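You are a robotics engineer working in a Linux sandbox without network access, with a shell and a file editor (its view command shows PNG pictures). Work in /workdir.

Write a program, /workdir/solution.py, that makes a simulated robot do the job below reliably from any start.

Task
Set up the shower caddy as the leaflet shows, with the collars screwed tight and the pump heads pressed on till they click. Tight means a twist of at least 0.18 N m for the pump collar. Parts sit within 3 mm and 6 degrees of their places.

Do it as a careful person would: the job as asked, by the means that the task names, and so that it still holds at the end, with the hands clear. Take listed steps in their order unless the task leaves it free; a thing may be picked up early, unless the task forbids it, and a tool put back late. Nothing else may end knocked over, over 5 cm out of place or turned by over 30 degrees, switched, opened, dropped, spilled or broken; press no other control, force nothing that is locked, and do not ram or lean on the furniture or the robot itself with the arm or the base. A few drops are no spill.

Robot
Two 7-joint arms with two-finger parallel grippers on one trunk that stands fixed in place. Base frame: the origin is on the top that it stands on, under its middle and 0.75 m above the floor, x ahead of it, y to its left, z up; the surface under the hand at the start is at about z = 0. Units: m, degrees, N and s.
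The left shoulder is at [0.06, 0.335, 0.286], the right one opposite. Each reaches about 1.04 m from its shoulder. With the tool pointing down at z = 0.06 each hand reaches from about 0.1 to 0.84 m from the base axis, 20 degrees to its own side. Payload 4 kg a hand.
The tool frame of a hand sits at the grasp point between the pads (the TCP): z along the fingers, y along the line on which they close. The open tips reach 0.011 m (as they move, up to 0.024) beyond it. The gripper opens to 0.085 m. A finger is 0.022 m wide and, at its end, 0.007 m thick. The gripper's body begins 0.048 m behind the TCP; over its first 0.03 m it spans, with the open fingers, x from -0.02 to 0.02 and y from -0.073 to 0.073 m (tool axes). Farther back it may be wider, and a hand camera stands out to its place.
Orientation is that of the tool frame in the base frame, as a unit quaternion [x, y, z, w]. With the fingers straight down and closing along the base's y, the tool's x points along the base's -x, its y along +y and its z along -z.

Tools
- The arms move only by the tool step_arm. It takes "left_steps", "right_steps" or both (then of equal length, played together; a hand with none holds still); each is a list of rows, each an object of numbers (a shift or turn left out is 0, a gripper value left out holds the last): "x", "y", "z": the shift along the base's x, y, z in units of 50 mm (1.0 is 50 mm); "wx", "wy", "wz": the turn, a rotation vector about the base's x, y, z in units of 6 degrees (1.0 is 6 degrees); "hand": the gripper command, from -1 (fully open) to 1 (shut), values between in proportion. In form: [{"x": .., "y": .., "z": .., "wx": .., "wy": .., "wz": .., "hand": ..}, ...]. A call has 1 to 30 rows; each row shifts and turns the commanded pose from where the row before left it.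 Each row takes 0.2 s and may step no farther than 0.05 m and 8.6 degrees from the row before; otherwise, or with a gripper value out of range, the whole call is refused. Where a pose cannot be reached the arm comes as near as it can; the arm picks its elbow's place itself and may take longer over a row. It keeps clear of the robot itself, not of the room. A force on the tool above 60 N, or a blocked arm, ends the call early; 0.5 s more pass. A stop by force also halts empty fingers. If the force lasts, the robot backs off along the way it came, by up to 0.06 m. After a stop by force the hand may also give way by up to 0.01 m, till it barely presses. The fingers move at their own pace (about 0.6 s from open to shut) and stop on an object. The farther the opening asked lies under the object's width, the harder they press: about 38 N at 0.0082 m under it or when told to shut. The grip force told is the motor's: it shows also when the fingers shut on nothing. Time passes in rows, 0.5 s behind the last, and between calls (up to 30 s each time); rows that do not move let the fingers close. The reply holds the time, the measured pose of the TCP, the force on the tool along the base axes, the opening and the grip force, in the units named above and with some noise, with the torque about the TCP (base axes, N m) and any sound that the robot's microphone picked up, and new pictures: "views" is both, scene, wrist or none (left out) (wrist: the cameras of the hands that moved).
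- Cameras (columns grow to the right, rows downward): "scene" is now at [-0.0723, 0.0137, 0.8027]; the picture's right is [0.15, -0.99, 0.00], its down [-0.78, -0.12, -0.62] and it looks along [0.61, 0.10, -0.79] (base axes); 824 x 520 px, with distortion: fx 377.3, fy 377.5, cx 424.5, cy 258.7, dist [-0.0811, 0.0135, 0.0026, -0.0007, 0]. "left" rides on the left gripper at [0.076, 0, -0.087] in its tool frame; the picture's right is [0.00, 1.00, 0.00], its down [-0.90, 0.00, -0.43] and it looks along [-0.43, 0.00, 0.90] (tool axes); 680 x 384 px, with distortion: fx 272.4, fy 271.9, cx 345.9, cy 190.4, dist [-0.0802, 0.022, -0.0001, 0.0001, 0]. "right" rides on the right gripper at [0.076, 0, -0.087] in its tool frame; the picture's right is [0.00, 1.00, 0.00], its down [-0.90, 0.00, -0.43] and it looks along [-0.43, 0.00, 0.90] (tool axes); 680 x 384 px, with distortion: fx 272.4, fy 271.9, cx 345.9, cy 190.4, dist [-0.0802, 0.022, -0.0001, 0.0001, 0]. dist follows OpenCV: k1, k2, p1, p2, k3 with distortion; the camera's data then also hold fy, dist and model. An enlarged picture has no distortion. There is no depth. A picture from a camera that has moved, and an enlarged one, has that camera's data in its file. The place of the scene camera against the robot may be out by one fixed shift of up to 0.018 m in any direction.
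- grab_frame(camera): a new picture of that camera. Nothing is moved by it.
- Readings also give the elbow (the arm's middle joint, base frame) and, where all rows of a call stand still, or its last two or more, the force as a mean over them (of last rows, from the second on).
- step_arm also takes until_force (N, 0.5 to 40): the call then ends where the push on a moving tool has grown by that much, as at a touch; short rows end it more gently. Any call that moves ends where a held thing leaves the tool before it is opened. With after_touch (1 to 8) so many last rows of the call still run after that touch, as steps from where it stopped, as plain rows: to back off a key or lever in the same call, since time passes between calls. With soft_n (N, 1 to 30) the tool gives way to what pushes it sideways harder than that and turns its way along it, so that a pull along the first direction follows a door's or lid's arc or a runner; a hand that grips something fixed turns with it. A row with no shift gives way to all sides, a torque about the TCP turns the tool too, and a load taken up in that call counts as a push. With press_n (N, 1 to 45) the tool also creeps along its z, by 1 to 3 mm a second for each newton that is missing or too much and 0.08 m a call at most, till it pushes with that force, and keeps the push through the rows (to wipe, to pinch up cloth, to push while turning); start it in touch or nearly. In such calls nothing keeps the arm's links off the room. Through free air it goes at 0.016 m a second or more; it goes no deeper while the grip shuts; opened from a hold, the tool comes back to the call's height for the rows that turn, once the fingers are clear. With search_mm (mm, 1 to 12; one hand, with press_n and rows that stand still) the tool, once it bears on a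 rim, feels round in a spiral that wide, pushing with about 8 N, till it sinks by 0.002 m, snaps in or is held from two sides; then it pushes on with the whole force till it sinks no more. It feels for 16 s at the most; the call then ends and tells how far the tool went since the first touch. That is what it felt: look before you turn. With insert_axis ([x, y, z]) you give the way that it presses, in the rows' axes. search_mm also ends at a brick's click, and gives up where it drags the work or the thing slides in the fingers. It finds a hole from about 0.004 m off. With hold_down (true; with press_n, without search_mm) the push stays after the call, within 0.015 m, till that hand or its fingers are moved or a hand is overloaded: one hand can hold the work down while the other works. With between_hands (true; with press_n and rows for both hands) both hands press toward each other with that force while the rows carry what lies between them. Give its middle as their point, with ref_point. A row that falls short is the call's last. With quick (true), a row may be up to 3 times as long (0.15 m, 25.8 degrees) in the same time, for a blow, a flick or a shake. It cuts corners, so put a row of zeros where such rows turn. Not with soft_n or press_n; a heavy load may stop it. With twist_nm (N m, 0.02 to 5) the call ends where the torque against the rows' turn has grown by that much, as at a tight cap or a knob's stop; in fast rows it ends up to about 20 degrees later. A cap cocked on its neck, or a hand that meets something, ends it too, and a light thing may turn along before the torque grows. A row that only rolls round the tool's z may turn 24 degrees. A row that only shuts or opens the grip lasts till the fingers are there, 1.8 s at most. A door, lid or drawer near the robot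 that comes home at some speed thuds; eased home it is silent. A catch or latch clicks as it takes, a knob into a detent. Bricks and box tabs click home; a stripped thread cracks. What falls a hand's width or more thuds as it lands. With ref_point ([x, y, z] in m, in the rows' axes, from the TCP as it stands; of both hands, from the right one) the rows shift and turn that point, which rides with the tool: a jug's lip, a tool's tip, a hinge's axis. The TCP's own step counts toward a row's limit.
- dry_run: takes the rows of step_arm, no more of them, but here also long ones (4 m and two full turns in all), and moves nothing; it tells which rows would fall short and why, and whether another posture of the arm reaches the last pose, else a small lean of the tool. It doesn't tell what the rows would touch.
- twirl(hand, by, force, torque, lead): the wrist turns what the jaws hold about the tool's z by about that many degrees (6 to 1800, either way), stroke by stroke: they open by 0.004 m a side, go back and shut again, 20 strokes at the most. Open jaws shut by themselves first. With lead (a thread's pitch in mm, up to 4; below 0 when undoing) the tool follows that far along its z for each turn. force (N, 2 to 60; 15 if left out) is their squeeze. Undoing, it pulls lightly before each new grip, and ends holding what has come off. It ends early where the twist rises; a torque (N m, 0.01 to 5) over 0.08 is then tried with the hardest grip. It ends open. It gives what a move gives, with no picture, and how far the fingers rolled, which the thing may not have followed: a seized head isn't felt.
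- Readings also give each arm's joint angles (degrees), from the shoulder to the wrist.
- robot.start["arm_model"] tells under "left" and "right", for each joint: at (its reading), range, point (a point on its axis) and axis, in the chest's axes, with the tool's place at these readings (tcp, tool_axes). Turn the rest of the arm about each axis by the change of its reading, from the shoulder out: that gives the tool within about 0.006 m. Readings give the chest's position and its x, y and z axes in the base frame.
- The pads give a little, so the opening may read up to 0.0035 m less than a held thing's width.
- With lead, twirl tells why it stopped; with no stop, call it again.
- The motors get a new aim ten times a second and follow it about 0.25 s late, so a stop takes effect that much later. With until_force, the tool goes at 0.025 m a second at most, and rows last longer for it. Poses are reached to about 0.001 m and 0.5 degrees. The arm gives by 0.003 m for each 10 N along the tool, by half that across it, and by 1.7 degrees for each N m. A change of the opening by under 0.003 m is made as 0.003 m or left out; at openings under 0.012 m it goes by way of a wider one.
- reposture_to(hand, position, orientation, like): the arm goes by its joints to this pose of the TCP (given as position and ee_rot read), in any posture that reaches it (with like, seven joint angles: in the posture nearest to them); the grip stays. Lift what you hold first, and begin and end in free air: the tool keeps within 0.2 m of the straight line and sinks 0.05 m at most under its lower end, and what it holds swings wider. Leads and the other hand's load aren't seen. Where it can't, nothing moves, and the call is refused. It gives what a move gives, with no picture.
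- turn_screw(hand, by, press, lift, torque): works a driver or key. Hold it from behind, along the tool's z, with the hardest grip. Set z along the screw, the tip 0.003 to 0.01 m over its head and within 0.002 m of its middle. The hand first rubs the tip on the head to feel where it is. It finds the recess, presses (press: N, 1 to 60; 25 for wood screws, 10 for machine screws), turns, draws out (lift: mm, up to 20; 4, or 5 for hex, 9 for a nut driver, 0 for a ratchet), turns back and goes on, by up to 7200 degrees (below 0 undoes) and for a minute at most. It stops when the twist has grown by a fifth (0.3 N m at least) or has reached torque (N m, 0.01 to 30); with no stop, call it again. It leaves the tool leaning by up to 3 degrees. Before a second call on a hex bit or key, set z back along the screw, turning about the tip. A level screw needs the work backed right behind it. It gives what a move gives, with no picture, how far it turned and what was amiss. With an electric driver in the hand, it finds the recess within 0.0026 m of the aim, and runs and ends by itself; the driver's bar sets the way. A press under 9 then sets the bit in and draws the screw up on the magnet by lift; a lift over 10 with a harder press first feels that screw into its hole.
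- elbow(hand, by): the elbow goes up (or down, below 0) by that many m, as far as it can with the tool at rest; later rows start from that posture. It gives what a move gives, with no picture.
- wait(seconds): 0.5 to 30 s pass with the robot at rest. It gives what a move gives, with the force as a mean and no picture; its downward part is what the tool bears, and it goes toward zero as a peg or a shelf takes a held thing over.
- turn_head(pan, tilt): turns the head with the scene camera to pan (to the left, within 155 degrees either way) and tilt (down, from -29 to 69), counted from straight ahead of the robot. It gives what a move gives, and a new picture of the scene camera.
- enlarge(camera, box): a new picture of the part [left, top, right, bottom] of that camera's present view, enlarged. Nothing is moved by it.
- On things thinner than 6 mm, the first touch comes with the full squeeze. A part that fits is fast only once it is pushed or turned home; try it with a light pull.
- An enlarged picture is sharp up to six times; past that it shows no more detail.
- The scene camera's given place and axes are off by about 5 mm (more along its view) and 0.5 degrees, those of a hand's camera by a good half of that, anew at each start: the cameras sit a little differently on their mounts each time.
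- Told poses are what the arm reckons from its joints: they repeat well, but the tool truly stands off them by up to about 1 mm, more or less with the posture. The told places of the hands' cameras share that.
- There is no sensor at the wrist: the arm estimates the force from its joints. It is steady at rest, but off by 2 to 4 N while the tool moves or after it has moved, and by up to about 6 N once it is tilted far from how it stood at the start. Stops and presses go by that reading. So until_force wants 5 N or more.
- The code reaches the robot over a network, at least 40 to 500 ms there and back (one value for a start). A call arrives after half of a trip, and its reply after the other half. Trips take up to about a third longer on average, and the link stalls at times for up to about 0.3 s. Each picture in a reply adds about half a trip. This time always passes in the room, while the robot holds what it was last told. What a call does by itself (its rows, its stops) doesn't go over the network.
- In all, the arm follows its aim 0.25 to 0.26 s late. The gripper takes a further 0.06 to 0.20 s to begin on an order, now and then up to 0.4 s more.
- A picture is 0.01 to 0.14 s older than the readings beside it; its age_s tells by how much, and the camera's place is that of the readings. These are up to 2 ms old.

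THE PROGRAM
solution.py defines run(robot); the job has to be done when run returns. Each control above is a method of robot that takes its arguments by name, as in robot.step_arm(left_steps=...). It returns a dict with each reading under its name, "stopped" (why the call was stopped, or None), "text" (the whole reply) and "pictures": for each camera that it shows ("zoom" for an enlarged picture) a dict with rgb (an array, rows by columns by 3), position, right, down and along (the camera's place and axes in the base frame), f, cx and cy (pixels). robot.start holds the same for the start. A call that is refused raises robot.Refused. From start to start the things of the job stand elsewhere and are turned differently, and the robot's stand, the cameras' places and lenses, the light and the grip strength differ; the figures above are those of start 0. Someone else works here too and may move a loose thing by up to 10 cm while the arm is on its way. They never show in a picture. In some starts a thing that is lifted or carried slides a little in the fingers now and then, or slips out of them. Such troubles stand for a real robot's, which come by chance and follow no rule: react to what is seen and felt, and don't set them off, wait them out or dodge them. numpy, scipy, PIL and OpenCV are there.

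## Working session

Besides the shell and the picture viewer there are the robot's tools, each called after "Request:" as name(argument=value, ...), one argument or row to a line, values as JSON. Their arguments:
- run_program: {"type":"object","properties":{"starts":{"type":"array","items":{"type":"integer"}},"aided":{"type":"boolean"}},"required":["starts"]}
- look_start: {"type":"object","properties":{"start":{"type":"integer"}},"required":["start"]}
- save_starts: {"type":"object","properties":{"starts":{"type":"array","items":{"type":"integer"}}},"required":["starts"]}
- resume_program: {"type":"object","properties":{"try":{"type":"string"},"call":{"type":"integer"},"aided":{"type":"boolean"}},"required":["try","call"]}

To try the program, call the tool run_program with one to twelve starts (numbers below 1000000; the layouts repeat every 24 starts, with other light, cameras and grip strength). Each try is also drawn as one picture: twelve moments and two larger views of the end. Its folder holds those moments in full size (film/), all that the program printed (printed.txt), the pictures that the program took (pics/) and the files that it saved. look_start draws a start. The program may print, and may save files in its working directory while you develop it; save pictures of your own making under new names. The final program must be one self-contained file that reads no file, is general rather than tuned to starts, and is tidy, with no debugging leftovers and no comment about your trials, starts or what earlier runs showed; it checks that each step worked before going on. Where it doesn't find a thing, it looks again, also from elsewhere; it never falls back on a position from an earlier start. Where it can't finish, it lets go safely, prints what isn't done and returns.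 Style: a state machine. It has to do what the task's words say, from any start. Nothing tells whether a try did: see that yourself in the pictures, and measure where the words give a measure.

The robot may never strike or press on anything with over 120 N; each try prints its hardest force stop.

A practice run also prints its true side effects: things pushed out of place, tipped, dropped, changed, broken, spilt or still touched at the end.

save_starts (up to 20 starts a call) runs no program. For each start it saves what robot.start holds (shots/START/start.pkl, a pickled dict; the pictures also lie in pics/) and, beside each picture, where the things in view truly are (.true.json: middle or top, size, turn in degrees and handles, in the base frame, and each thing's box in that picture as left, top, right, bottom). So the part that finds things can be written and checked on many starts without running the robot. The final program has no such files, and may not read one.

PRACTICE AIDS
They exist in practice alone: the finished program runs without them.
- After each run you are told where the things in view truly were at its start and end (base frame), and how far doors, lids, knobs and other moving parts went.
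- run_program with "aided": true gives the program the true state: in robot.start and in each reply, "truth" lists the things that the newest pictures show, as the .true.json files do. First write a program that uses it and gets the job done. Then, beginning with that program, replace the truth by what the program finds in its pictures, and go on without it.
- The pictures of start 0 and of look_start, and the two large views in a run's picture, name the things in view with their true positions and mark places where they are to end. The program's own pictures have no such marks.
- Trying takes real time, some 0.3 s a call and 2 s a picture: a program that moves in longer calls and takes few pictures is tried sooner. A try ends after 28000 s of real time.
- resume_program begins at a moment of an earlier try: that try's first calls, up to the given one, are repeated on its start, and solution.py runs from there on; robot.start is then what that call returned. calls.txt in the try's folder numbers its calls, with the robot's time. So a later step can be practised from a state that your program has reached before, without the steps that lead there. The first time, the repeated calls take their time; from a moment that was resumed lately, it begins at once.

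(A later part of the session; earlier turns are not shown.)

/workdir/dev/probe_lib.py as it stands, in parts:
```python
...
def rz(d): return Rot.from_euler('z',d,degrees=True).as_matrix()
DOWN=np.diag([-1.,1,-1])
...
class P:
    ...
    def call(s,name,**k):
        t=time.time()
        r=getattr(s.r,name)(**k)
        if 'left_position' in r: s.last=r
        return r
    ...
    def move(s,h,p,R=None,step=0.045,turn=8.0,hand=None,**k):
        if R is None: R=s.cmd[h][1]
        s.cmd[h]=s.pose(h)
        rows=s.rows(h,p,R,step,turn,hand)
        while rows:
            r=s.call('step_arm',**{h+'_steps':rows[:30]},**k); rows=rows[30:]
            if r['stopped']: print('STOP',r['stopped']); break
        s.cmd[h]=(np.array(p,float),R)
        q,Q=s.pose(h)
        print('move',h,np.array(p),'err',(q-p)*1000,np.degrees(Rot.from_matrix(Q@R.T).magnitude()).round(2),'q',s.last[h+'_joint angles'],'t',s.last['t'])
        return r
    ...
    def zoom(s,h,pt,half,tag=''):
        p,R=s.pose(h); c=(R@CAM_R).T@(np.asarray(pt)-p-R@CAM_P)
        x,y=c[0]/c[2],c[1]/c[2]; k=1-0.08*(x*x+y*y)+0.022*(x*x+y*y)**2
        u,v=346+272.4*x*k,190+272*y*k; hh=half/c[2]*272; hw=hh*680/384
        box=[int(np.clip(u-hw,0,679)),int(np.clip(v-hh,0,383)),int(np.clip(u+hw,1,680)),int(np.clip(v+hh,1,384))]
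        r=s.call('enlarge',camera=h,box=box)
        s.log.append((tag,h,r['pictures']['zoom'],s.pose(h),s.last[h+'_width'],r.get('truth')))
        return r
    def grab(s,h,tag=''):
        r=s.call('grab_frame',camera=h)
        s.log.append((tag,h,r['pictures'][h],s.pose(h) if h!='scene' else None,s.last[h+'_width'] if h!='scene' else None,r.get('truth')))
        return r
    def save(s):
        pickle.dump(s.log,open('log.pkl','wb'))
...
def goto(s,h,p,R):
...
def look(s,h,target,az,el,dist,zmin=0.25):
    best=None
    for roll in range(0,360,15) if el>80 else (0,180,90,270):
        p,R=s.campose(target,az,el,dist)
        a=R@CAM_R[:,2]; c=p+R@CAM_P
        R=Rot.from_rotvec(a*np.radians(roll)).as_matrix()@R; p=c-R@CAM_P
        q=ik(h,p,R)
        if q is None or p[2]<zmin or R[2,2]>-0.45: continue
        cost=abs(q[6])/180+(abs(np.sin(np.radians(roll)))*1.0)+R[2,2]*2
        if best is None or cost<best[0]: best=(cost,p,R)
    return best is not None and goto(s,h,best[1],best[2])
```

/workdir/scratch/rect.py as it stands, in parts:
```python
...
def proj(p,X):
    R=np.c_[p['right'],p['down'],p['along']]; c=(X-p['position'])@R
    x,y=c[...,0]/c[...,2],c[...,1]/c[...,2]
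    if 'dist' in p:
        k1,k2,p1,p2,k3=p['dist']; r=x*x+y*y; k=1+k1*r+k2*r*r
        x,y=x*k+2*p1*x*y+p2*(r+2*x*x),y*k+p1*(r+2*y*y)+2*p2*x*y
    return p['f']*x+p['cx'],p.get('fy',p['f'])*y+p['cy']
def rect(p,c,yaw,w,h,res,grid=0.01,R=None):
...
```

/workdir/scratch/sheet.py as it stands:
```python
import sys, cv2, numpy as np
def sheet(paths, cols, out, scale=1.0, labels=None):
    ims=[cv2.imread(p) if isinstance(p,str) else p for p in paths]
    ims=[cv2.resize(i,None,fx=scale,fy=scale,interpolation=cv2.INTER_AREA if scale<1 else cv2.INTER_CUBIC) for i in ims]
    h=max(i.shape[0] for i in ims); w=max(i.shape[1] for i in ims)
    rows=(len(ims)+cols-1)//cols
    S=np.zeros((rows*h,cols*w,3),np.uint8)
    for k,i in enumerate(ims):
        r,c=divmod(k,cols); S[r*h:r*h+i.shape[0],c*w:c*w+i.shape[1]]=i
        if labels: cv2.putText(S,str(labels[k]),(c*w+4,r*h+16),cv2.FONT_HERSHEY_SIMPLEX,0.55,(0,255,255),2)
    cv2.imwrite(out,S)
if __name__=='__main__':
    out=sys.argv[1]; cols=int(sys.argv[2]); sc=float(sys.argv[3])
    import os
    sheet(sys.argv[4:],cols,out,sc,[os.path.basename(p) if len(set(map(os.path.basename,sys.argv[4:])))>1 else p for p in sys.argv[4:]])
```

View /workdir/scratch/a.png

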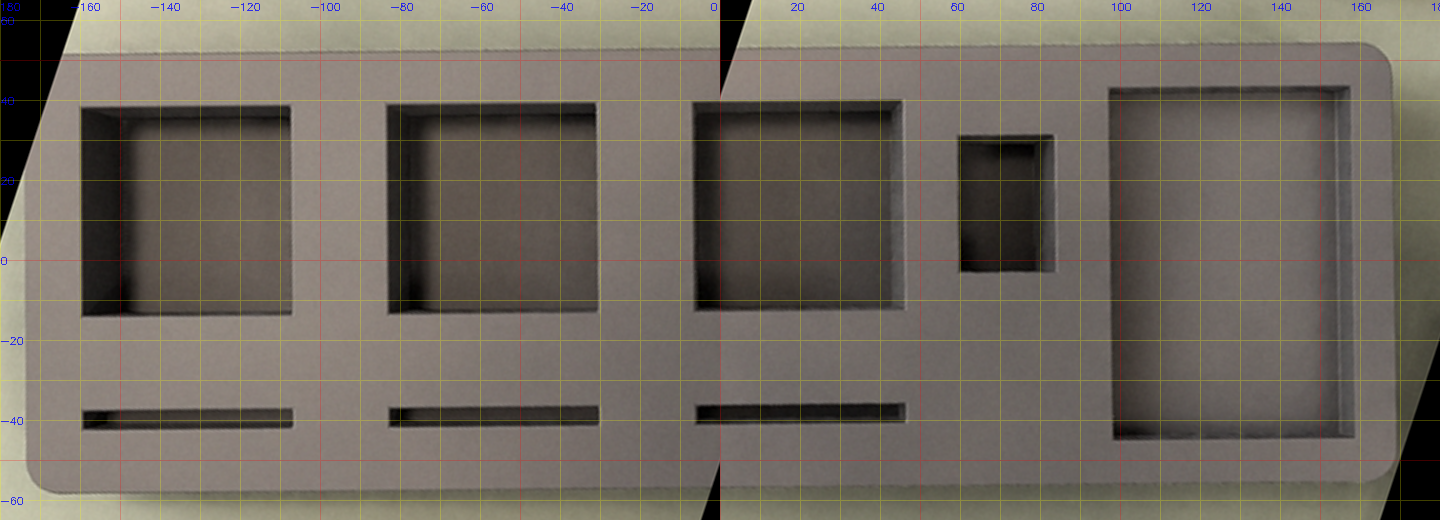

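```bash
cd /workdir && mkdir -p src && cat > src/a_geometry.py <<'E'
import itertools
from dataclasses import dataclass, field

import cv2
import numpy as np
from scipy.spatial.transform import Rotation


# ----------------------------------------------------------------- geometry

MM = 0.001
X, Y, Z = np.eye(3)


def norm(v):
    return np.sqrt((np.asarray(v) ** 2).sum(-1))


def unit(v):
    return v / np.maximum(norm(v), 1e-12)[..., None]


def turn(axis, degrees):
    """Rotation matrix, or a stack of them, about a unit axis."""
    return Rotation.from_rotvec(np.radians(degrees)[..., None] * np.asarray(axis)).as_matrix()


def frame(position=(0, 0, 0), rotation=np.eye(3)):
    """Pose as a 4 x 4 matrix; stacks of positions and rotations give a stack."""
    position, rotation = np.asarray(position, float), np.asarray(rotation, float)
    pose = np.zeros(np.broadcast_shapes(position.shape[:-1], rotation.shape[:-2]) + (4, 4))
    pose[..., :3, :3], pose[..., :3, 3], pose[..., 3, 3] = rotation, position, 1
    return pose


def at(x=0.0, y=0.0, z=0.0, yaw=0.0):
    """Pose from millimetres and degrees."""
    return frame(np.array([x, y, z]) * MM, turn(Z, yaw))


def inverse(pose):
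    back = np.swapaxes(pose[..., :3, :3], -1, -2)
    return frame(-(back @ pose[..., :3, 3:])[..., 0], back)


def spin(pose, vectors):
    return vectors @ np.swapaxes(pose[..., :3, :3], -1, -2)


def apply(pose, points):
    return spin(pose, points) + (pose[..., None, :3, 3] if pose.ndim > 2 else pose[:3, 3])


def shifted(pose, by):
    return frame(pose[..., :3, 3] + by, pose[..., :3, :3])


def nudged(pose, twist):
    """The pose shifted by twist[:3] and turned about its origin by twist[3:], in base axes."""
    rotation = Rotation.from_rotvec(twist[..., 3:]).as_matrix()
    return frame(pose[..., :3, 3] + twist[..., :3], rotation @ pose[..., :3, :3])


def difference(to, start):
    """The twist that nudges start onto to."""
    rotation = Rotation.from_matrix(to[:3, :3] @ start[:3, :3].T)
    return np.r_[to[:3, 3] - start[:3, 3], rotation.as_rotvec()]


def angle_between(a, b):
    return np.degrees(np.arccos(np.clip((unit(a) * unit(b)).sum(-1), -1, 1)))


def heading(vector):
    return np.degrees(np.arctan2(vector[..., 1], vector[..., 0]))


def wrapped(degrees):
    return (degrees + 180) % 360 - 180


def spaced(low, high, step):
    """Middles of equal cells, none longer than step."""
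    count = max(1, int(np.ceil((high - low) / step - 1e-6)))
    return low + (np.arange(count) + 0.5) * (high - low) / count


class Solids:
    """A set of boxes and cylinders (about their z) for ray casting and clearance."""

    def __init__(self, poses=(), halves=(), rounds=()):
        self.poses = np.reshape(poses, (-1, 4, 4)).astype(float)
        self.halves = np.reshape(halves, (-1, 3)).astype(float)
        self.rounds = np.array(rounds, bool)

    def __add__(self, other):
        return Solids(np.concatenate([self.poses, other.poses]),
                      np.concatenate([self.halves, other.halves]),
                      np.concatenate([self.rounds, other.rounds]))

    def __len__(self):
        return len(self.poses)

    def moved(self, pose):
        return Solids(pose @ self.poses, self.halves, self.rounds)

    def grown(self, by):
        return Solids(self.poses, np.maximum(self.halves + by, 1e-5), self.rounds)

    def only(self, keep):
        return Solids(self.poses[keep], self.halves[keep], self.rounds[keep])

    def distances(self, points):
        """Signed distances, solids by points."""
        local = np.abs(apply(inverse(self.poses), points))
        local[self.rounds, :, 0] = norm(local[self.rounds, :, :2])
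        out = local - self.halves[:, None]
        out[self.rounds, :, 1] = -1
        return norm(np.maximum(out, 0)) + np.minimum(out.max(-1), 0)

    def near(self, points, reach):
        """Those that may come within reach of the points."""
        middle = (points.min(0) + points.max(0)) / 2
        return self.only(self.distances(middle[None])[:, 0] < norm(points - middle).max() + reach)

    def entries(self, eye, points):
        """Fraction of the way from eye to each point at which each solid is entered (inf: missed)."""
        back = inverse(self.poses)
        start, way = apply(back, eye[None]), spin(back, points - eye)
        way = np.where(np.abs(way) < 1e-9, 1e-9, way)
        side = np.sign(way) * self.halves[:, None]
        enter, leave = (-side - start) / way, (side - start) / way
        s, w = start[self.rounds, :, :2], way[self.rounds, :, :2]
        a, b = (w * w).sum(-1), (s * w).sum(-1)
        gap = b * b - a * ((s * s).sum(-1) - self.halves[self.rounds, :1] ** 2)
        root = np.sqrt(np.maximum(gap, 0))
        enter[self.rounds, :, 0] = np.where(gap > 0, (-b - root) / a, np.inf)
        leave[self.rounds, :, 0] = (root - b) / a
        enter, leave = enter.max(-1), leave.min(-1)
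        return np.where((enter < leave) & (enter > 0), enter, np.inf)

    def hide(self, eye, points):
        return (self.entries(eye, points) < 1).any(0)


class Shape:
    """A rigid model built in millimetres: solids, edge samples and coloured surface samples."""

    def __init__(self, colour=None, step=3.0):
        self.colour, self.step = colour, step
        self.solids = Solids()
        self.edges = np.zeros((0, 15))  # core point, tangent, two face normals, radius, owner, weight
        self.skin = np.zeros((0, 7))  # point, normal, area
        self.hull = np.zeros((0, 3))

    def add_edge(self, points, tangent, first, second, radius=0.0, weight=1.0):
        rows = np.zeros((len(points), 15))
        rows[:, :3], rows[:, 3:6], rows[:, 6:9], rows[:, 9:12] = points * MM, tangent, first, second
        rows[:, 12:] = radius * MM, len(self.solids) - 1, weight
        self.edges = np.vstack([self.edges, rows])

    def add_skin(self, points, normal, area):
        rows = np.zeros((len(points), 7))
        rows[:, :3], rows[:, 3:6], rows[:, 6] = points * MM, normal, area
        self.skin = np.vstack([self.skin, rows])

    def box(self, size, middle, upright=0.0, level=0.0, axes=np.eye(3), drawn=True):
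        """A box; upright and level are the radii of its z edges and of the others."""
        half, middle = np.array(size) / 2, np.array(middle, float)
        self.solids += Solids(frame(middle * MM, axes), half * MM, [False])
        corners = np.array(list(itertools.product((-1, 1), repeat=3)))
        self.hull = np.vstack([self.hull, (corners * (half - 0.4 * level) @ axes.T + middle) * MM])
        for i in range(3 if drawn else 0):
            j, k = (i + 1) % 3, (i + 2) % 3
            radius, trim = (upright, level) if i == 2 else (level, upright)
            run = spaced(trim - half[i], half[i] - trim, self.step)[:, None] * axes[:, i]
            for a, b in itertools.product((-1, 1), repeat=2):
                core = middle + a * (half[j] - radius) * axes[:, j] + b * (half[k] - radius) * axes[:, k]
                self.add_edge(core + run, axes[:, i], a * axes[:, j], b * axes[:, k], radius)
            cells = np.array(list(itertools.product(*(spaced(-half[n], half[n], 2.5 * self.step) for n in (j, k)))))
            for a in (-1, 1):
                face = middle + a * half[i] * axes[:, i] + cells @ axes[:, [j, k]].T
                self.add_skin(face, a * axes[:, i], 4 * half[j] * half[k] / len(cells))
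        return self

    def outline(self, size, middle, axes=np.eye(3), sunk=True):
        """The rim of a rectangular pocket, or the border of a label, on the last solid."""
        half = np.array(size) / 2
        for i, a in itertools.product((0, 1), (-1, 1)):
            run = spaced(-half[i], half[i], self.step)[:, None] * axes[:, i]
            points = np.array(middle) + a * half[1 - i] * axes[:, 1 - i] + run
            self.add_edge(points, axes[:, i], axes[:, 2], -a * axes[:, 1 - i] if sunk else axes[:, 2])
        local = np.abs((self.skin[:, :3] / MM - middle) @ axes)
        self.skin = self.skin[~(local < np.r_[half, 0.1]).all(1)]
        return self

    def circle(self, radius, middle, up, outward=1, axes=np.eye(3)):
        angles = spaced(0, 2 * np.pi, min(self.step / radius, 0.4))
        rim = np.c_[np.cos(angles), np.sin(angles)] @ axes[:, :2].T
        self.add_edge(middle + radius * rim, np.cross(axes[:, 2], rim), outward * rim, up * axes[:, 2])
        return rim

    def cylinder(self, diameter, low, high, base=(0, 0, 0), axes=np.eye(3), rims=(-1, 1), drawn=True):
        radius, axis, base = diameter / 2, axes[:, 2], np.array(base, float)
        self.solids += Solids(frame((base + (low + high) / 2 * axis) * MM, axes),
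                              np.array([radius, radius, (high - low) / 2]) * MM, [True])
        ring = spin(frame(rotation=axes), turn(Z, np.arange(0, 360, 30.0))[:, :, 0])
        for up, level in ((-1, low), (1, high)):
            self.hull = np.vstack([self.hull, (base + level * axis + radius * ring) * MM])
            if drawn and up in rims:
                self.circle(radius, base + level * axis, up, axes=axes)
                self.add_skin(base + level * axis + 0.7 * radius * ring, up * axis, np.pi * radius ** 2 / 12)
        if drawn:
            for side in (-1, 1):
                self.add_edge(base + spaced(low, high, self.step)[:, None] * axis, side * axis, 0, 0, radius)
            levels = spaced(low, high, 2.5 * self.step)
            for level in levels:
                self.add_skin(base + level * axis + radius * ring, ring,
                              np.pi * diameter * (high - low) / 12 / len(levels))
        return self

    def bore(self, diameter, level, up):
        """The mouth of a hole along z in the last solid."""
        self.circle(diameter / 2, level * Z, up, outward=-1)
        return self

    def contour(self, pose, eye, edges=None):
        """Edge points, tangents and outward normals as seen from eye, with which face it and which are borders."""
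        edges = self.edges if edges is None else edges
        core, along = apply(pose, edges[:, :3]), spin(pose, edges[:, 3:6])
        first, second, radius = spin(pose, edges[:, 6:9]), spin(pose, edges[:, 9:12]), edges[:, 12]
        ray = core - eye
        across = np.cross(along, ray)
        out = unit(across)
        out *= np.where((out * (first + second)).sum(-1) < 0, -1, 1)[..., None]
        sees = [(normal * ray).sum(-1) + radius <= 0 for normal in (first, second)]
        barrel = ~edges[:, 6:9].any(1)
        border = (sees[0] != sees[1]) | barrel
        swell = 1 / np.sqrt(np.maximum(1 - (radius / np.maximum(norm(across), 1e-6)) ** 2, 0.5))
        point = core + radius[:, None] * np.where(border[..., None], out * swell[..., None], unit(first + second))
        facing = (border | sees[0] & (radius < 1.6 * MM)) & (norm(across) > 0.2 * norm(ray))
        return point, along, out, facing, border
E
cat > src/c_vision.py <<'E'


# ------------------------------------------------------------------- vision

class View:
    """One picture with its camera. mount is the shared, calibrated correction of that camera."""

    def __init__(self, picture, mount, hand_solids=Solids()):
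        self.rgb = np.ascontiguousarray(picture["rgb"])
        left, _, right = np.linalg.svd(np.c_[picture["right"], picture["down"], picture["along"]])
        self.told = frame(picture["position"], left @ right)
        self.mount = mount
        self.focal = np.array([picture["f"], picture.get("fy", picture["f"])])
        self.middle = np.array([picture["cx"], picture["cy"]])
        self.lens = np.array(picture.get("dist", np.zeros(5)), float)
        self.size = np.array(self.rgb.shape[1::-1])
        self.hand_solids = hand_solids
        self.cache = {}

    @property
    def pose(self):
        return self.told @ self.mount

    @property
    def eye(self):
        return self.pose[:3, 3]

    def project(self, points):
        """Pixel places and depths."""
        pose = self.pose
        local = (points - pose[:3, 3]) @ pose[:3, :3]
        depth = np.maximum(local[..., 2], 1e-3)
        flat = local[..., :2] / depth[..., None]
        if self.lens.any():
            k1, k2, p1, p2, _ = self.lens
            x, y = flat[..., 0], flat[..., 1]
            r2 = np.minimum(x * x + y * y, 4)
            flat = flat * (1 + r2 * (k1 + k2 * r2))[..., None] + np.stack(
                [2 * p1 * x * y + p2 * (r2 + 2 * x * x), p1 * (r2 + 2 * y * y) + 2 * p2 * x * y], -1)
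        return flat * self.focal + self.middle, depth

    def rays(self, pixels):
        """Directions of unit depth through the pixels."""
        flat = ((pixels - self.middle) / self.focal).reshape(-1, 1, 2)
        flat = cv2.undistortPoints(flat, np.eye(3), self.lens)[:, 0]
        return spin(self.pose, np.c_[flat, np.ones(len(flat))])

    def contains(self, pixels, margin=2):
        return ((pixels > margin) & (pixels < self.size - 1 - margin)).all(-1)

    def cached(self, key, make):
        if key not in self.cache:
            self.cache[key] = make()
        return self.cache[key]

    def slopes(self, blur):
        """Colour gradients along x and y, as step heights relative to the local brightness."""
        def make():
            smooth = cv2.GaussianBlur(self.rgb.astype(np.float32), (0, 0), blur)
            level = cv2.GaussianBlur(smooth.mean(2), (0, 0), 2 + 2 * blur)[..., None] + 30
            gain = np.float32(2.5 * np.hypot(blur, 1) / 8) / level
            return [cv2.Sobel(smooth, -1, *order) * gain for order in ((1, 0), (0, 1))]
        return self.cached(("slopes", blur), make)


def sample(image, pixels):
    """Bilinear values at a 2-D array of pixel places."""
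    return cv2.remap(image, pixels.astype(np.float32), None, cv2.INTER_LINEAR, borderMode=cv2.BORDER_REPLICATE)


@dataclass
class Match:
    """Model edge points of one view with the picture's edges across them."""
    points: np.ndarray
    normals: np.ndarray
    offsets: np.ndarray  # candidate places along each normal
    strengths: np.ndarray
    grain: np.ndarray  # size of a pixel at each point
    rows: np.ndarray

    def nearest(self, moved, width):
        """Offset and support of the most plausible edge, once the points have moved so far."""
        width = np.hypot(width, 0.6 * self.grain)[:, None]
        support = self.strengths * np.exp(-0.5 * ((self.offsets - moved[:, None]) / width) ** 2)
        best = support.argmax(1)[:, None]
        return np.take_along_axis(self.offsets, best, 1)[:, 0], np.take_along_axis(support, best, 1)[:, 0]


def match_edges(view, shape, pose, others, reach):
    """Search the picture across each visible model edge, up to reach to either side."""
    eye = view.eye
    point, along, out, facing, _ = shape.contour(pose, eye)
    pixel, depth = view.project(point)
    rows = np.flatnonzero(facing & view.contains(pixel, 4))
    if len(rows):
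        own = shape.solids.moved(pose).grown(-0.3 * MM).entries(eye, point[rows]) < 1
        own[shape.edges[rows, 13].astype(int), np.arange(len(rows))] = False
        hiders = others + view.hand_solids
        hiders = hiders.near(np.vstack([eye, point[rows]]), 0)
        rows = rows[~own.any(0) & ~hiders.hide(eye, point[rows])]
    if len(rows) < 4:
        return None
    point, out, pixel = point[rows], out[rows], pixel[rows]
    tangent = unit(view.project(point + 1e-4 * along[rows])[0] - pixel)
    normal = tangent[:, ::-1] * (1, -1)
    scale = ((view.project(point + 1e-4 * out)[0] - pixel) * normal).sum(1) / 1e-4
    normal, scale = normal * np.sign(scale)[:, None], np.abs(scale)
    span = max(reach * np.median(scale), 3.0)
    blur = 0.8 if span < 10 else 1.5 if span < 24 else 2.6
    steps = np.linspace(-span, span, 2 * int(np.ceil(span / (0.6 * blur))) + 1)
    places = pixel[:, None] + steps[:, None] * normal[:, None]
    gx, gy = (sample(image, places) for image in view.slopes(blur))
    crossing = norm(gx * normal[:, :1, None] + gy * normal[:, 1:, None])
    response = crossing - norm(gx * tangent[:, :1, None] + gy * tangent[:, 1:, None])
    before, here, after = crossing[:, :-2], crossing[:, 1:-1], crossing[:, 2:]
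    peak = (here >= before) & (here > after)
    fine = np.where(peak, (before - after) / np.minimum(2 * (before - 2 * here + after), -1e-9), 0)
    height = np.clip(response[:, 1:-1] - 0.02, 0, None) * peak
    strengths = height / (height + 0.06) * (0.5 + 0.5 * height / (height.max(1, keepdims=True) + 1e-6))
    offsets = (steps[1:-1] + fine * (steps[1] - steps[0])) / scale[:, None]
    return Match(point, out, offsets, strengths, 1 / scale, rows)


def levers(match, origin):
    """How a twist about origin moves the matched points along their normals."""
    return np.c_[match.normals, np.cross(match.points - origin, match.normals)]


def weights(match, support):
    return support / (np.hypot(0.5 * match.grain, 0.25 * MM) ** 2 * 4)


def refine(shape, pose, views, others, doubt, reaches=(6, 3, 1.5)):
    """Align the model's edges with all views. doubt: prior deviations (mm, degrees) about pose, in its axes."""
    axes = np.kron(np.eye(2), pose[:3, :3])
    prior = axes @ np.diag(np.r_[np.array(doubt[:3]) * MM, np.radians(doubt[3:])] ** -2) @ axes.T
    anchor, matches = pose, []
    for reach in np.array(reaches) * MM:
        matches = [m for m in (match_edges(v, shape, pose, others, reach) for v in views) if m]
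        arms = [levers(m, pose[:3, 3]) for m in matches]
        twist, pull = np.zeros(6), prior @ difference(anchor, pose)
        for width in reach * np.array([0.6, 0.45, 0.3, 0.2, 0.2]):
            stiffness, force = prior.copy(), pull.copy()
            for match, arm in zip(matches, arms):
                offset, support = match.nearest(arm @ twist, width)
                weighted = arm.T * weights(match, support)
                stiffness += weighted @ arm
                force += weighted @ offset
            twist = np.linalg.solve(stiffness, force)
        pose = nudged(pose, twist)
    return pose


def edge_support(shape, pose, views, others, width=0.6):
    """Mean support of the visible model edges, and how many views' worth of them there are."""
    matches = [m for m in (match_edges(v, shape, pose, others, 3 * width * MM) for v in views) if m]
    support = np.concatenate([[]] + [m.nearest(np.zeros(len(m.rows)), width * MM)[1] for m in matches])
    return support.sum() / (len(support) + 5), len(support) / (0.4 * len(shape.edges))


def calibrate(things, views, others, reaches=(8, 5, 3, 2, 1.5, 1.5)):
    """Fit the cameras' mounts together with (shape, pose) things that lie flat on the table."""
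    mounts = list({id(v.mount): v.mount for v in views}.values())
    poses = [pose for _, pose in things]
    count = 6 * (len(poses) + len(mounts))
    flat = np.r_[1, 1, 0.3 * MM, np.radians([0.05, 0.05, 90])]
    loose = np.r_[np.full(3, 4 * MM), np.radians(np.full(3, 0.5))]
    prior = np.r_[np.tile(flat, len(poses)), np.tile(loose, len(mounts))] ** -2
    for reach in np.array(reaches) * MM:
        state = np.concatenate([difference(pose, start) for pose, (_, start) in zip(poses, things)]
                               + [difference(mount, np.eye(4)) for mount in mounts])
        terms = []
        for (i, (shape, _)), view in itertools.product(enumerate(things), views):
            match = match_edges(view, shape, poses[i], others, reach)
            if match:
                arm = np.zeros((len(match.rows), count))
                j = len(poses) + [id(m) for m in mounts].index(id(view.mount))
                arm[:, 6 * i:6 * i + 6] = levers(match, poses[i][:3, 3])
                arm[:, 6 * j:6 * j + 6] = -levers(match, view.eye) @ np.kron(np.eye(2), view.told[:3, :3])
                terms.append((match, arm))
        step = np.zeros(count)
        for width in reach * np.array([0.6, 0.45, 0.3, 0.2, 0.2]):
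            stiffness, force = np.diag(prior), -prior * state
            for match, arm in terms:
                offset, support = match.nearest(arm @ step, width)
                weighted = arm.T * weights(match, support) * 0.05
                stiffness += weighted @ arm
                force += weighted @ offset
            step = np.linalg.solve(stiffness, force)
        poses = [nudged(pose, twist) for pose, twist in zip(poses, step.reshape(-1, 6))]
        for mount, twist in zip(mounts, step.reshape(-1, 6)[len(poses):]):
            mount[:] = nudged(mount, twist)
    return poses
E
cat > dev/tools.py <<'E'
import pickle,sys,glob
sys.path.insert(0,'/workdir/scratch')
from sheet import sheet
np.set_printoptions(precision=3,suppress=True,linewidth=160)
def load_log(run):
    L=pickle.load(open(f'/workdir/runs/{run}/log.pkl','rb'))
    M={c:np.eye(4) for c in('left','right','scene')}
    V=[]
    for l in L:
        v=View(l[2],M[l[1]]); v.tag=l[0]; v.cam=l[1]; v.truth=l[5]; v.opening=l[4]; V.append(v)
    return V,M
def draw(view,things,others=Solids(),scale=1,im=None,col=(0,255,0)):
    im=cv2.resize(view.rgb[...,::-1],None,fx=scale,fy=scale,interpolation=cv2.INTER_CUBIC) if im is None else im
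    for shape,pose in things:
        m=match_edges(view,shape,pose,others,2*MM)
        if not m: continue
        sup=m.nearest(np.zeros(len(m.rows)),0.6*MM)[1]
        for p,s in zip((view.project(m.points)[0]+.5)*scale-.5,sup):
            cv2.circle(im,(int(p[0]*16),int(p[1]*16)),14,col if s>0.3 else (0,0,255),-1,cv2.LINE_AA,4)
    return im
def pstr(p):
    return f"{(p[:3,3]*1000).round(1)} yaw {heading(p[:3,0]):.1f} tilt {angle_between(p[:3,2],Z):.1f}"
def fit_dims(make,dims,poses,viewsets,doubt,others=Solids(),reaches=(3,2,1.5,1.2,1.2),hold=(),cal=None):
    """make(**dims)->Shape; poses: list; viewsets: list of view lists"""
    keys=[k for k in dims if k not in hold]; dims=dict(dims)
    for reach in reaches:
        S=make(**dims)
        if cal: poses=cal(S,poses)
        else: poses=[refine(S,p,vs,others,doubt,(reach,)) for p,vs in zip(poses,viewsets)]
        S2=[]
        for k in keys:
            for e in(1e-3,-1e-3):
                t=make(**{**dims,k:dims[k]+e})
                if len(t.edges)==len(S.edges): break
            S2.append((t,e))
        n=len(keys)+6*len(poses); H=np.zeros((n,n)); g=np.zeros(n)
        H[:len(keys),:len(keys)]=np.eye(len(keys))/3.0**2
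        for i,(p,vs) in enumerate(zip(poses,viewsets)):
            sl=slice(len(keys)+6*i,len(keys)+6*i+6); ax=np.kron(np.eye(2),p[:3,:3])
            H[sl,sl]+=ax@np.diag(np.r_[np.array(doubt[:3])*MM,np.radians(doubt[3:])]**-2)@ax.T
            for v in vs:
                m=match_edges(v,S,p,others,reach*MM)
                if not m: continue
                A=np.zeros((len(m.rows),n)); A[:,sl]=levers(m,p[:3,3])
                for j,(t,e) in enumerate(S2):
                    if len(t.edges)==len(S.edges): A[:,j]=((t.contour(p,v.eye)[0][m.rows]-m.points)*m.normals).sum(1)/e
                A[:,:len(keys)]=np.clip(A[:,:len(keys)],-3e-3,3e-3)
                off,sup=m.nearest(np.zeros(len(m.rows)),reach*0.45*MM); W=A.T*weights(m,sup)
                H+=W@A; g+=W@off
        d=np.linalg.solve(H,g)
        for k,x in zip(keys,d): dims[k]+=x
        poses=[nudged(p,t) for p,t in zip(poses,d[len(keys):].reshape(-1,6))]
    sd=np.sqrt(np.diag(np.linalg.inv(H)))
    print(' '.join(f'{k}={dims[k]:.2f}({s:.2f})' for k,s in zip(keys,sd)))
    return dims,poses
E
cat > dev/base.py <<'E'
import glob as _g
for _f in sorted(_g.glob('/workdir/src/*.py'))+['/workdir/dev/tools.py']:
    exec(compile(open(_f).read(),_f,'exec'))
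E
cat > dev/m1.py <<'E'
exec(open('/workdir/dev/base.py').read())
V,M=load_log('005_start22')
def caddy(L,W,H,x0,x1,x2,py,pw,sy,sl,sw,bx,by,bw,bl,dx,dy,dw,dl,r):
    s=Shape().box((L,W,H),(0,0,H/2),upright=r)
    for x in(x0,x1,x2):
        s.outline((pw,pw),(x,py,H)).outline((sl,sw),(x,sy,H))
    return s.outline((bw,bl),(bx,by,H)).outline((dw,dl),(dx,dy,H))
D=dict(L=336,W=108,H=30,x0=-128.7,x1=-53.7,x2=22,py=14,pw=51.5,sy=-37.5,sl=51.5,sw=5,bx=72.6,by=14.5,bw=23.5,bl=33.5,dx=128,dy=0,dw=59.5,dl=86.5,r=8)
vs=[V[i] for i in(1,2,4,5,7,8,10,11,14,22)]
p=at(501,-130,0,-162)
p,=calibrate([(caddy(**D),p)],vs,Solids())
print(pstr(p),difference(M['right'],np.eye(4))*[1e3,1e3,1e3,57.3,57.3,57.3])
D,(p,)=fit_dims(caddy,D,[p],[vs],(9,9,.1,.05,.05,9),hold=('L','H'),cal=lambda S,ps:calibrate([(S,shifted(frame(ps[0][:3,3]*[1,1,0],turn(Z,heading(ps[0][:3,0]))),0))],vs,Solids(),(2,1.5)))
print(pstr(p),difference(M['right'],np.eye(4))*[1e3,1e3,1e3,57.3,57.3,57.3])
S=caddy(**D)
for v in vs+[V[0],V[3],V[12]]:
    q=refine(S,p,[v],Solids(),(9,9,9,.01,.01,9),(2,1.5)); print(pstr(q),edge_support(S,p,[v],Solids()))
sheet([draw(V[i],[(S,p)]) for i in(1,5,8,22)],2,'scratch/a.png')
pickle.dump(M,open('scratch/M22.pkl','wb'))
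E
time python3 dev/m1.py
```

```text
[ 501.  -129.7   -0.1] yaw -161.9 tilt 0.0 [ 0.954 -2.882  5.876 -0.186 -0.402  0.155]
W=107.86(0.05) x0=-128.12(0.09) x1=-52.98(0.08) x2=22.08(0.07) py=14.82(0.04) pw=51.45(0.05) sy=-36.20(0.04) sl=51.40(0.20) sw=4.67(0.06) bx=73.05(0.08) by=14.85(0.08) bw=23.63(0.11) bl=33.58(0.14) dx=128.09(0.06) dy=-0.08(0.06) dw=59.41(0.08) dl=86.44(0.11) r=7.30(0.45)
[ 501.1 -129.3   -0.2] yaw -161.7 tilt 0.0 [ 0.387 -2.817  6.446 -0.179 -0.323  0.181]
[ 501.4 -129.2    0.1] yaw -161.7 tilt 0.0 (np.float64(0.848524806914157), 0.9497206703910615)
[ 501.3 -129.2   -0.5] yaw -161.7 tilt 0.0 (np.float64(0.8340095438007118), 0.8938547486033519)
[ 500.6 -129.6    0.7] yaw -161.7 tilt 0.0 (np.float64(0.8584904161141226), 1.2383612662942272)
[ 501.  -129.5    0.5] yaw -161.7 tilt 0.0 (np.float64(0.8258728492327642), 1.0986964618249533)
[ 501.3 -129.5   -0.9] yaw -161.7 tilt 0.0 (np.float64(0.8555484413015447), 1.4432029795158285)
[ 501.1 -129.4   -0.5] yaw -161.7 tilt 0.0 (np.float64(0.8244935941839459), 1.4106145251396647)
[ 501.1 -129.2   -0.3] yaw -161.7 tilt 0.0 (np.float64(0.9003929228681657), 1.047486033519553)
[ 501.1 -129.2   -0.2] yaw -161.7 tilt 0.0 (np.float64(0.8934976099972213), 0.8961824953445064)
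[ 501.  -128.9   -0.2] yaw -161.6 tilt 0.0 (np.float64(0.7696976199344537), 0.5121042830540037)
[ 501.2 -129.    -0.4] yaw -161.7 tilt 0.0 (np.float64(0.7471499122721172), 0.8519553072625697)
[ 500.6 -129.    -0.8] yaw -161.6 tilt 0.0 (np.float64(0.7015150879181088), 1.75512104283054)
[ 501.1 -130.2    0.2] yaw -161.7 tilt 0.0 (np.float64(0.6588665988178728), 2.0297951582867784)
[ 500.5 -128.2   -1.1] yaw -161.6 tilt 0.0 (np.float64(0.7111940395557125), 2.053072625698324)
real	0m1.722s
user	0m1.650s
sys	0m0.193s
```

View /workdir/scratch/a.png

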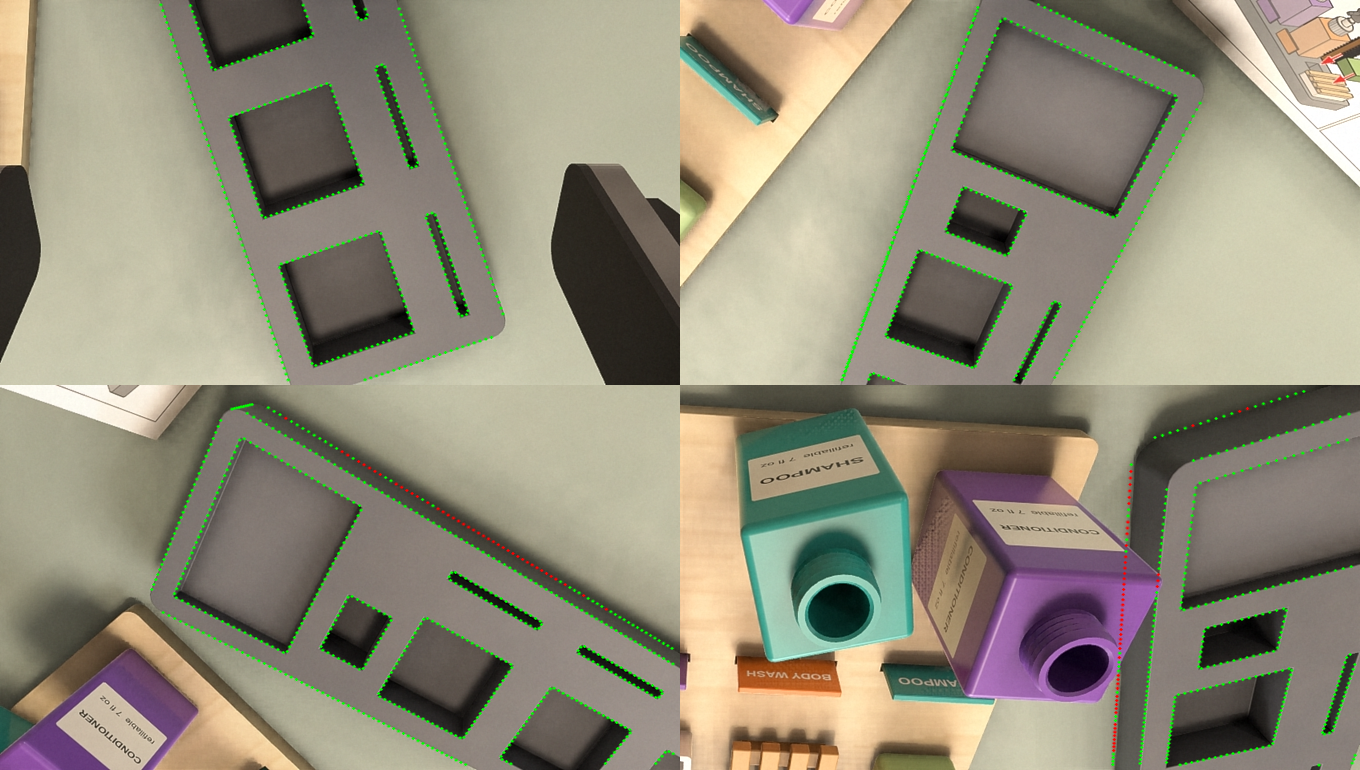

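```bash
cd /workdir
sed -i 's/R\[2,2\]>-0.45/R[2,2]>-0.3/; s/^    print(.goto./    if r["stopped"]: print('"'"'goto'"'"'/' dev/probe_lib.py
cat > dev/p3.py <<'E'
def run(robot):
    s=P(robot)
    T=robot.start['truth']
    get=lambda n:[t for t in T if t['name']==n]
    c=np.array(get('shower caddy')[0]['centre'])
    N=rz(180)@DOWN
    def hand(h,w):
        r=s.call('step_arm',**{h+'_steps':[{'hand':float(1-2*w/0.085)}]+[{}]*4}); return r[h+'_width'],r[h+'_grip_force']
    for h,sg in(('left',1),('right',-1)):
        p,R=s.pose(h); s.move(h,[p[0],p[1],0.40],R)
    for h,sg in(('left',1),('right',-1)): goto(s,h,np.array([0.45,0.42*sg,0.40]),N)
    for h,sg in(('left',1),('right',-1)):
        for az,el in((0,89),(180,62),(90,60),(-90,60),(-45,65),(45,65),(135,60),(-135,60)):
            if look(s,h,c,az,el,0.33,zmin=0.2): s.call('wait',seconds=0.5); s.zoom(h,c,0.15,'cal')
        goto(s,h,np.array([0.45,0.42*sg,0.40]),N)
    L='left'; Rr='right'
    spot=np.array([0.52,0.10,0.30])
    def show(tag,views):
        for dz,half in views:
            s.zoom(Rr,spot+[0,0,dz],half,tag); s.log[-1]=s.log[-1]+(s.pose(L),s.last['left_width'])
    print(look(s,Rr,spot+[0,0,-0.02],90,0,0.28,zmin=0.15))
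    goto(s,L,spot,rz(90)@N); s.call('wait',seconds=0.5); show('grip',[(0.10,0.14),(0.03,0.06)])
    for w in(0.05,0.02,0):
        print(w,hand(L,w)); show('grip',[(0.03,0.06)])
    hand(L,0.085)
    goto(s,L,spot,N); s.call('wait',seconds=0.5); show('grip',[(0.10,0.14),(0.03,0.06)])
    for name,i,z,w,views in(('pump tube',0,0.158,0.03,[(-0.07,0.08),(-0.025,0.03)]),('pump head',0,0.052,0.04,[(-0.015,0.025)]),('pump collar',0,0.040,0.055,[(-0.015,0.025)])):
        p=np.array(get(name)[i]['centre']); p[2]=z
        s.move(L,[p[0],p[1],0.3],N); hand(L,w); s.move(L,p+[0,0,0.03],N); s.move(L,p,N,step=0.01)
        print(name,hand(L,0)); s.grab(L,'held')
        s.move(L,p+[0,0,0.03],N,step=0.01); s.move(L,[p[0],p[1],0.32],N); s.move(L,spot,N); s.call('wait',seconds=0.5)
        show(name,views); s.zoom(L,spot+[0,0,-0.03],0.04,'held')
        s.move(L,spot,rz(90)@N); s.call('wait',seconds=0.5); show(name,views)
        if name!='pump tube':
            s.move(L,spot,Rot.from_euler('x',-50,degrees=True).as_matrix()@rz(90)@N); s.call('wait',seconds=0.5); show(name,[(-0.01,0.035)])
        s.move(L,spot,N); s.move(L,[p[0],p[1],0.32],N); s.move(L,p+[0,0,0.13],N); s.move(L,p+[0,0,0.001],N,step=0.01); hand(L,w); s.move(L,[p[0],p[1],0.3],N)
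    hand(L,0.085)
    goto(s,Rr,np.array([0.45,-0.42,0.40]),N)
    for az,el in((-90,15),(-140,35)):
        if look(s,L,[0.51,0.28,0.05],az,el,0.33,zmin=0.2): s.call('wait',seconds=0.5); s.zoom(L,[0.5,0.28,0.06],0.11,'rack')
    goto(s,L,np.array([0.45,0.42,0.40]),N)
    L,Rr=Rr,L; spot=np.array([0.52,-0.08,0.30])
    print(look(s,Rr,spot+[0,0,-0.02],-90,0,0.28,zmin=0.15))
    def show(tag,views):
        for dz,half in views:
            s.zoom(Rr,spot+[0,0,dz],half,tag); s.log[-1]=s.log[-1]+(s.pose(L),s.last[L+'_width'])
    for name,i,z,w,views in(('soap grid',0,0.037,0.075,[(-0.02,0.035)]),('name plate',0,0.045,0.065,[(-0.02,0.03)]),('refill bottle',1,0.10,0.07,[(-0.035,0.065)])):
        t=get(name)[i]; p=np.array(t['centre']); p[2]=z; R=rz(t['yaw']-90)@N
        s.move(L,[p[0],p[1],0.3],R); hand(L,w); s.move(L,p+[0,0,0.03],R); s.move(L,p,R,step=0.01,until_force=8)
        print(name,hand(L,0)); s.grab(L,'held')
        s.move(L,p+[0,0,0.03],R,step=0.01); s.move(L,[p[0],p[1],0.3],R); s.move(L,spot,N); r=s.call('wait',seconds=0.5); print(r[L+'_ft_force'])
        show(name,views); s.zoom(L,spot+[0,0,-0.03],0.04,'held')
        s.move(L,spot,rz(90)@N); s.call('wait',seconds=0.5); show(name,views)
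        s.move(L,spot,Rot.from_euler('x',40,degrees=True).as_matrix()@rz(-70)@N); s.call('wait',seconds=0.5); show(name,[(-0.02,0.05)])
        s.move(L,spot,N); s.move(L,[p[0],p[1],0.3],R); s.move(L,p+[0,0,0.03],R); s.move(L,p+[0,0,0.001],R,step=0.01,until_force=8); hand(L,w); s.move(L,[p[0],p[1],0.3],R)
    s.save()
E
sed -i "s/^        print('move',h/        if r['stopped']: print('move',h/" dev/probe_lib.py
cat dev/probe_lib.py dev/p3.py > solution.py
```

```text
(no output)
```

Request:
run_program(
  starts=[22],
  aided=true,
)

```text
start 22: the program ran to its end; ended at 407 s after 208 calls; force stops 0; side effects: none; picture: runs/007_start22/film.png
truly, at the start (base frame, m): shower caddy middle [0.501, -0.13, 0.015], turned -162.0 degrees; refill bottle middle [0.37, -0.374, 0.068], turned -78.0 degrees; pump tube middle [0.405, 0.195, 0.084], turned 90.0 degrees; name plate middle [0.465, -0.301, 0.021], turned 86.0 degrees; refill bottle middle [0.39, -0.296, 0.068], turned 86.0 degrees; pump tube middle [0.405, 0.27, 0.084], turned 90.0 degrees; name plate middle [0.456, -0.45, 0.021], turned 86.0 degrees; refill bottle middle [0.402, -0.468, 0.068], turned 76.0 degrees; pump tube middle [0.405, 0.345, 0.084], turned 90.0 degrees; name plate middle [0.461, -0.376, 0.021], turned 86.0 degrees; drip dish middle [0.546, -0.456, 0.023], turned 86.0 degrees; soap grid middle [0.551, -0.376, 0.02], turned 86.0 degrees; olive soap middle [0.555, -0.301, 0.023], turned 86.0 degrees; hand brush middle [0.611, 0.353, 0.054], turned 60.0 degrees; pump collar middle [0.625, 0.222, 0.019], turned 172.0 degrees; pump head middle [0.54, 0.195, 0.032], turned 90.0 degrees
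truly, at the end (base frame, m): shower caddy middle [0.501, -0.13, 0.015], turned -162.0 degrees; refill bottle middle [0.37, -0.374, 0.068], turned -79.0 degrees; pump tube middle [0.405, 0.196, 0.084], turned 90.0 degrees; name plate middle [0.466, -0.3, 0.021], turned 87.0 degrees; refill bottle middle [0.39, -0.296, 0.068], turned 86.0 degrees; pump tube middle [0.405, 0.27, 0.084], turned 90.0 degrees; name plate middle [0.456, -0.45, 0.021], turned 86.0 degrees; refill bottle middle [0.402, -0.468, 0.068], turned 76.0 degrees; pump tube middle [0.405, 0.345, 0.084], turned 90.0 degrees; name plate middle [0.461, -0.376, 0.021], turned 86.0 degrees; drip dish middle [0.546, -0.456, 0.023], turned 86.0 degrees; soap grid middle [0.551, -0.376, 0.02], turned 86.0 degrees; olive soap middle [0.555, -0.301, 0.023], turned 86.0 degrees; hand brush middle [0.611, 0.353, 0.054], turned 60.0 degrees; pump collar middle [0.623, 0.221, 0.019], turned 174.0 degrees; pump head middle [0.54, 0.195, 0.032], turned 90.0 degrees
True
0.05 (0.0505, 0.0)
0.02 (0.0205, 0.0)
0 (0.0, 32.2)
pump tube (0.0105, 45.3)
pump head (0.0235, 44.9)
pump collar (0.0333, 44.1)
True
soap grid (0.058, 45.1)
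[0.7, 0.4, 0.2]
name plate (0.05, 44.6)
[0.3, 1.1, 0.0]
refill bottle (0.05, 44.8)
[-0.8, 0.7, 0.0]
STOP stopped in row 3 (right hand): the force on the tool changed by as much as was asked; the commanded pose now lies on the row's line, as far along as the tool got
move right [ 0.39  -0.296  0.101] err [0.  0.  2.2] 0.13 q [1.1, 22.5, -5.8, 124.3, 4.1, 33.4, -14.1] t 403.5
```

```bash
cd /workdir; cat > dev/m2.py <<'E'
exec(open('/workdir/dev/base.py').read())
V,M=load_log('007_start22')
L=pickle.load(open('runs/007_start22/log.pkl','rb'))
print([(i,v.tag,v.cam[0]) for i,v in enumerate(V)])
def caddy(L,W,H,x0,x1,x2,py,pw,sy,sl,sw,bx,by,bw,bl,dx,dy,dw,dl,r,z0):
    s=Shape().box((L,W,H-z0),(0,0,H/2+z0/2),upright=r)
    for x in(x0,x1,x2):
        s.outline((pw,pw),(x,py,H)).outline((sl,sw),(x,sy,H))
    return s.outline((bw,bl),(bx,by,H)).outline((dw,dl),(dx,dy,H))
D=dict(L=336,W=108,H=30,x0=-128,x1=-53,x2=22,py=14.9,pw=51.5,sy=-36.2,sl=51.5,sw=4.7,bx=73,by=14.9,bw=23.5,bl=33.5,dx=128,dy=0,dw=59.5,dl=86.5,r=7.5,z0=1)
vs=[v for v in V if v.tag=='cal']
p=at(501,-130,0,-162)
p,=calibrate([(caddy(**D),p)],vs,Solids())
D,(p,)=fit_dims(caddy,D,[p],[vs],(9,9,.1,.05,.05,9),hold=('L','H'),cal=lambda S,ps:calibrate([(S,shifted(frame(ps[0][:3,3]*[1,1,0],turn(Z,heading(ps[0][:3,0]))),0))],vs,Solids(),(2,1.5)))
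print(pstr(p))
for h in('left','right'): print(difference(M[h],np.eye(4))*[1e3,1e3,1e3,57.3,57.3,57.3])
S=caddy(**D)
for v in vs:
    q=refine(S,p,[v],Solids(),(9,9,9,.01,.01,9),(2,1.5)); print(v.cam,((q-p)[:3,3]*1000).round(1),end='; ')
pickle.dump(M,open('scratch/M22.pkl','wb'))
import rect as RC
def side(i,zc,w,h,res,grid=0.01):
    v=V[i]; tp,tR=L[i][6]; pic=dict(L[i][2]); P=v.pose
    pic.update(position=P[:3,3],right=P[:3,0],down=P[:3,1],along=P[:3,2])
    a=tR.T@(tp-v.eye); k=np.argmax(np.abs(a[:2])); ex=tR[:,1-k]
    R=np.c_[ex,-tR[:,2],np.cross(ex,-tR[:,2])]
    im=RC.rect(pic,tp+tR[:,2]*zc,0,w,h,res,grid,R)
    cv2.putText(im,f'{i} axis {"xy"[1-k]} zc={zc*1000:.0f} w={L[i][7]}',(30,30),0,0.5,(255,0,255),1); return im
ids=[i for i,v in enumerate(V) if v.tag=='grip']
sheet([side(ids[0],-0.1,0.11,0.14,0.0004),side(ids[5],-0.1,0.11,0.14,0.0004)],2,'scratch/a.png')
sheet([side(i,-0.02,0.085,0.055,0.00025) for i in ids[1:5]],2,'scratch/b.png')
E
python3 dev/m2.py
```

```text
[(0, 'cal', 'l'), (1, 'cal', 'l'), (2, 'cal', 'l'), (3, 'cal', 'l'), (4, 'cal', 'l'), (5, 'cal', 'r'), (6, 'cal', 'r'), (7, 'cal', 'r'), (8, 'cal', 'r'), (9, 'cal', 'r'), (10, 'cal', 'r'), (11, 'cal', 'r'), (12, 'cal', 'r'), (13, 'grip', 'r'), (14, 'grip', 'r'), (15, 'grip', 'r'), (16, 'grip', 'r'), (17, 'grip', 'r'), (18, 'grip', 'r'), (19, 'grip', 'r'), (20, 'held', 'l'), (21, 'pump tube', 'r'), (22, 'pump tube', 'r'), (23, 'held', 'l'), (24, 'pump tube', 'r'), (25, 'pump tube', 'r'), (26, 'held', 'l'), (27, 'pump head', 'r'), (28, 'held', 'l'), (29, 'pump head', 'r'), (30, 'pump head', 'r'), (31, 'held', 'l'), (32, 'pump collar', 'r'), (33, 'held', 'l'), (34, 'pump collar', 'r'), (35, 'pump collar', 'r'), (36, 'held', 'r'), (37, 'soap grid', 'l'), (38, 'held', 'r'), (39, 'soap grid', 'l'), (40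, 'soap grid', 'l'), (41, 'held', 'r'), (42, 'name plate', 'l'), (43, 'held', 'r'), (44, 'name plate', 'l'), (45, 'name plate', 'l'), (46, 'held', 'r'), (47, 'refill bottle', 'l'), (48, 'held', 'r'), (49, 'refill bottle', 'l'), (50, 'refill bottle', 'l')]
W=108.11(0.04) x0=-128.40(0.07) x1=-53.27(0.07) x2=21.93(0.07) py=14.93(0.04) pw=51.24(0.04) sy=-36.18(0.04) sl=51.11(0.17) sw=4.43(0.06) bx=73.08(0.08) by=14.91(0.08) bw=23.28(0.12) bl=33.47(0.15) dx=128.20(0.07) dy=-0.03(0.06) dw=59.38(0.09) dl=86.66(0.10) r=7.61(0.26) z0=2.49(0.18)
[ 500.9 -129.2   -0.4] yaw -161.6 tilt 0.1
[0.706 0.433 2.918 0.048 0.199 0.133]
[-0.999 -2.636  6.26  -0.139 -0.089  0.126]
left [-0.5  0.1 -0.1]; left [-0.3  0.1 -0. ]; left [-0.6  0.3 -0.2]; left [-0.3  0.   0.7]; left [-0.4  0.3 -0.2]; right [ 0.4 -0.1  0.2]; right [ 0.4 -0.2  0.5]; right [ 0.1 -0.1  0.2]; right [ 0.3 -0.2 -0.3]; right [ 0.1 -0.3 -0.1]; right [ 0.3 -0.3  0.3]; right [0.2 0.  0.2]; right [-0.  -0.2 -0.1]; 
```

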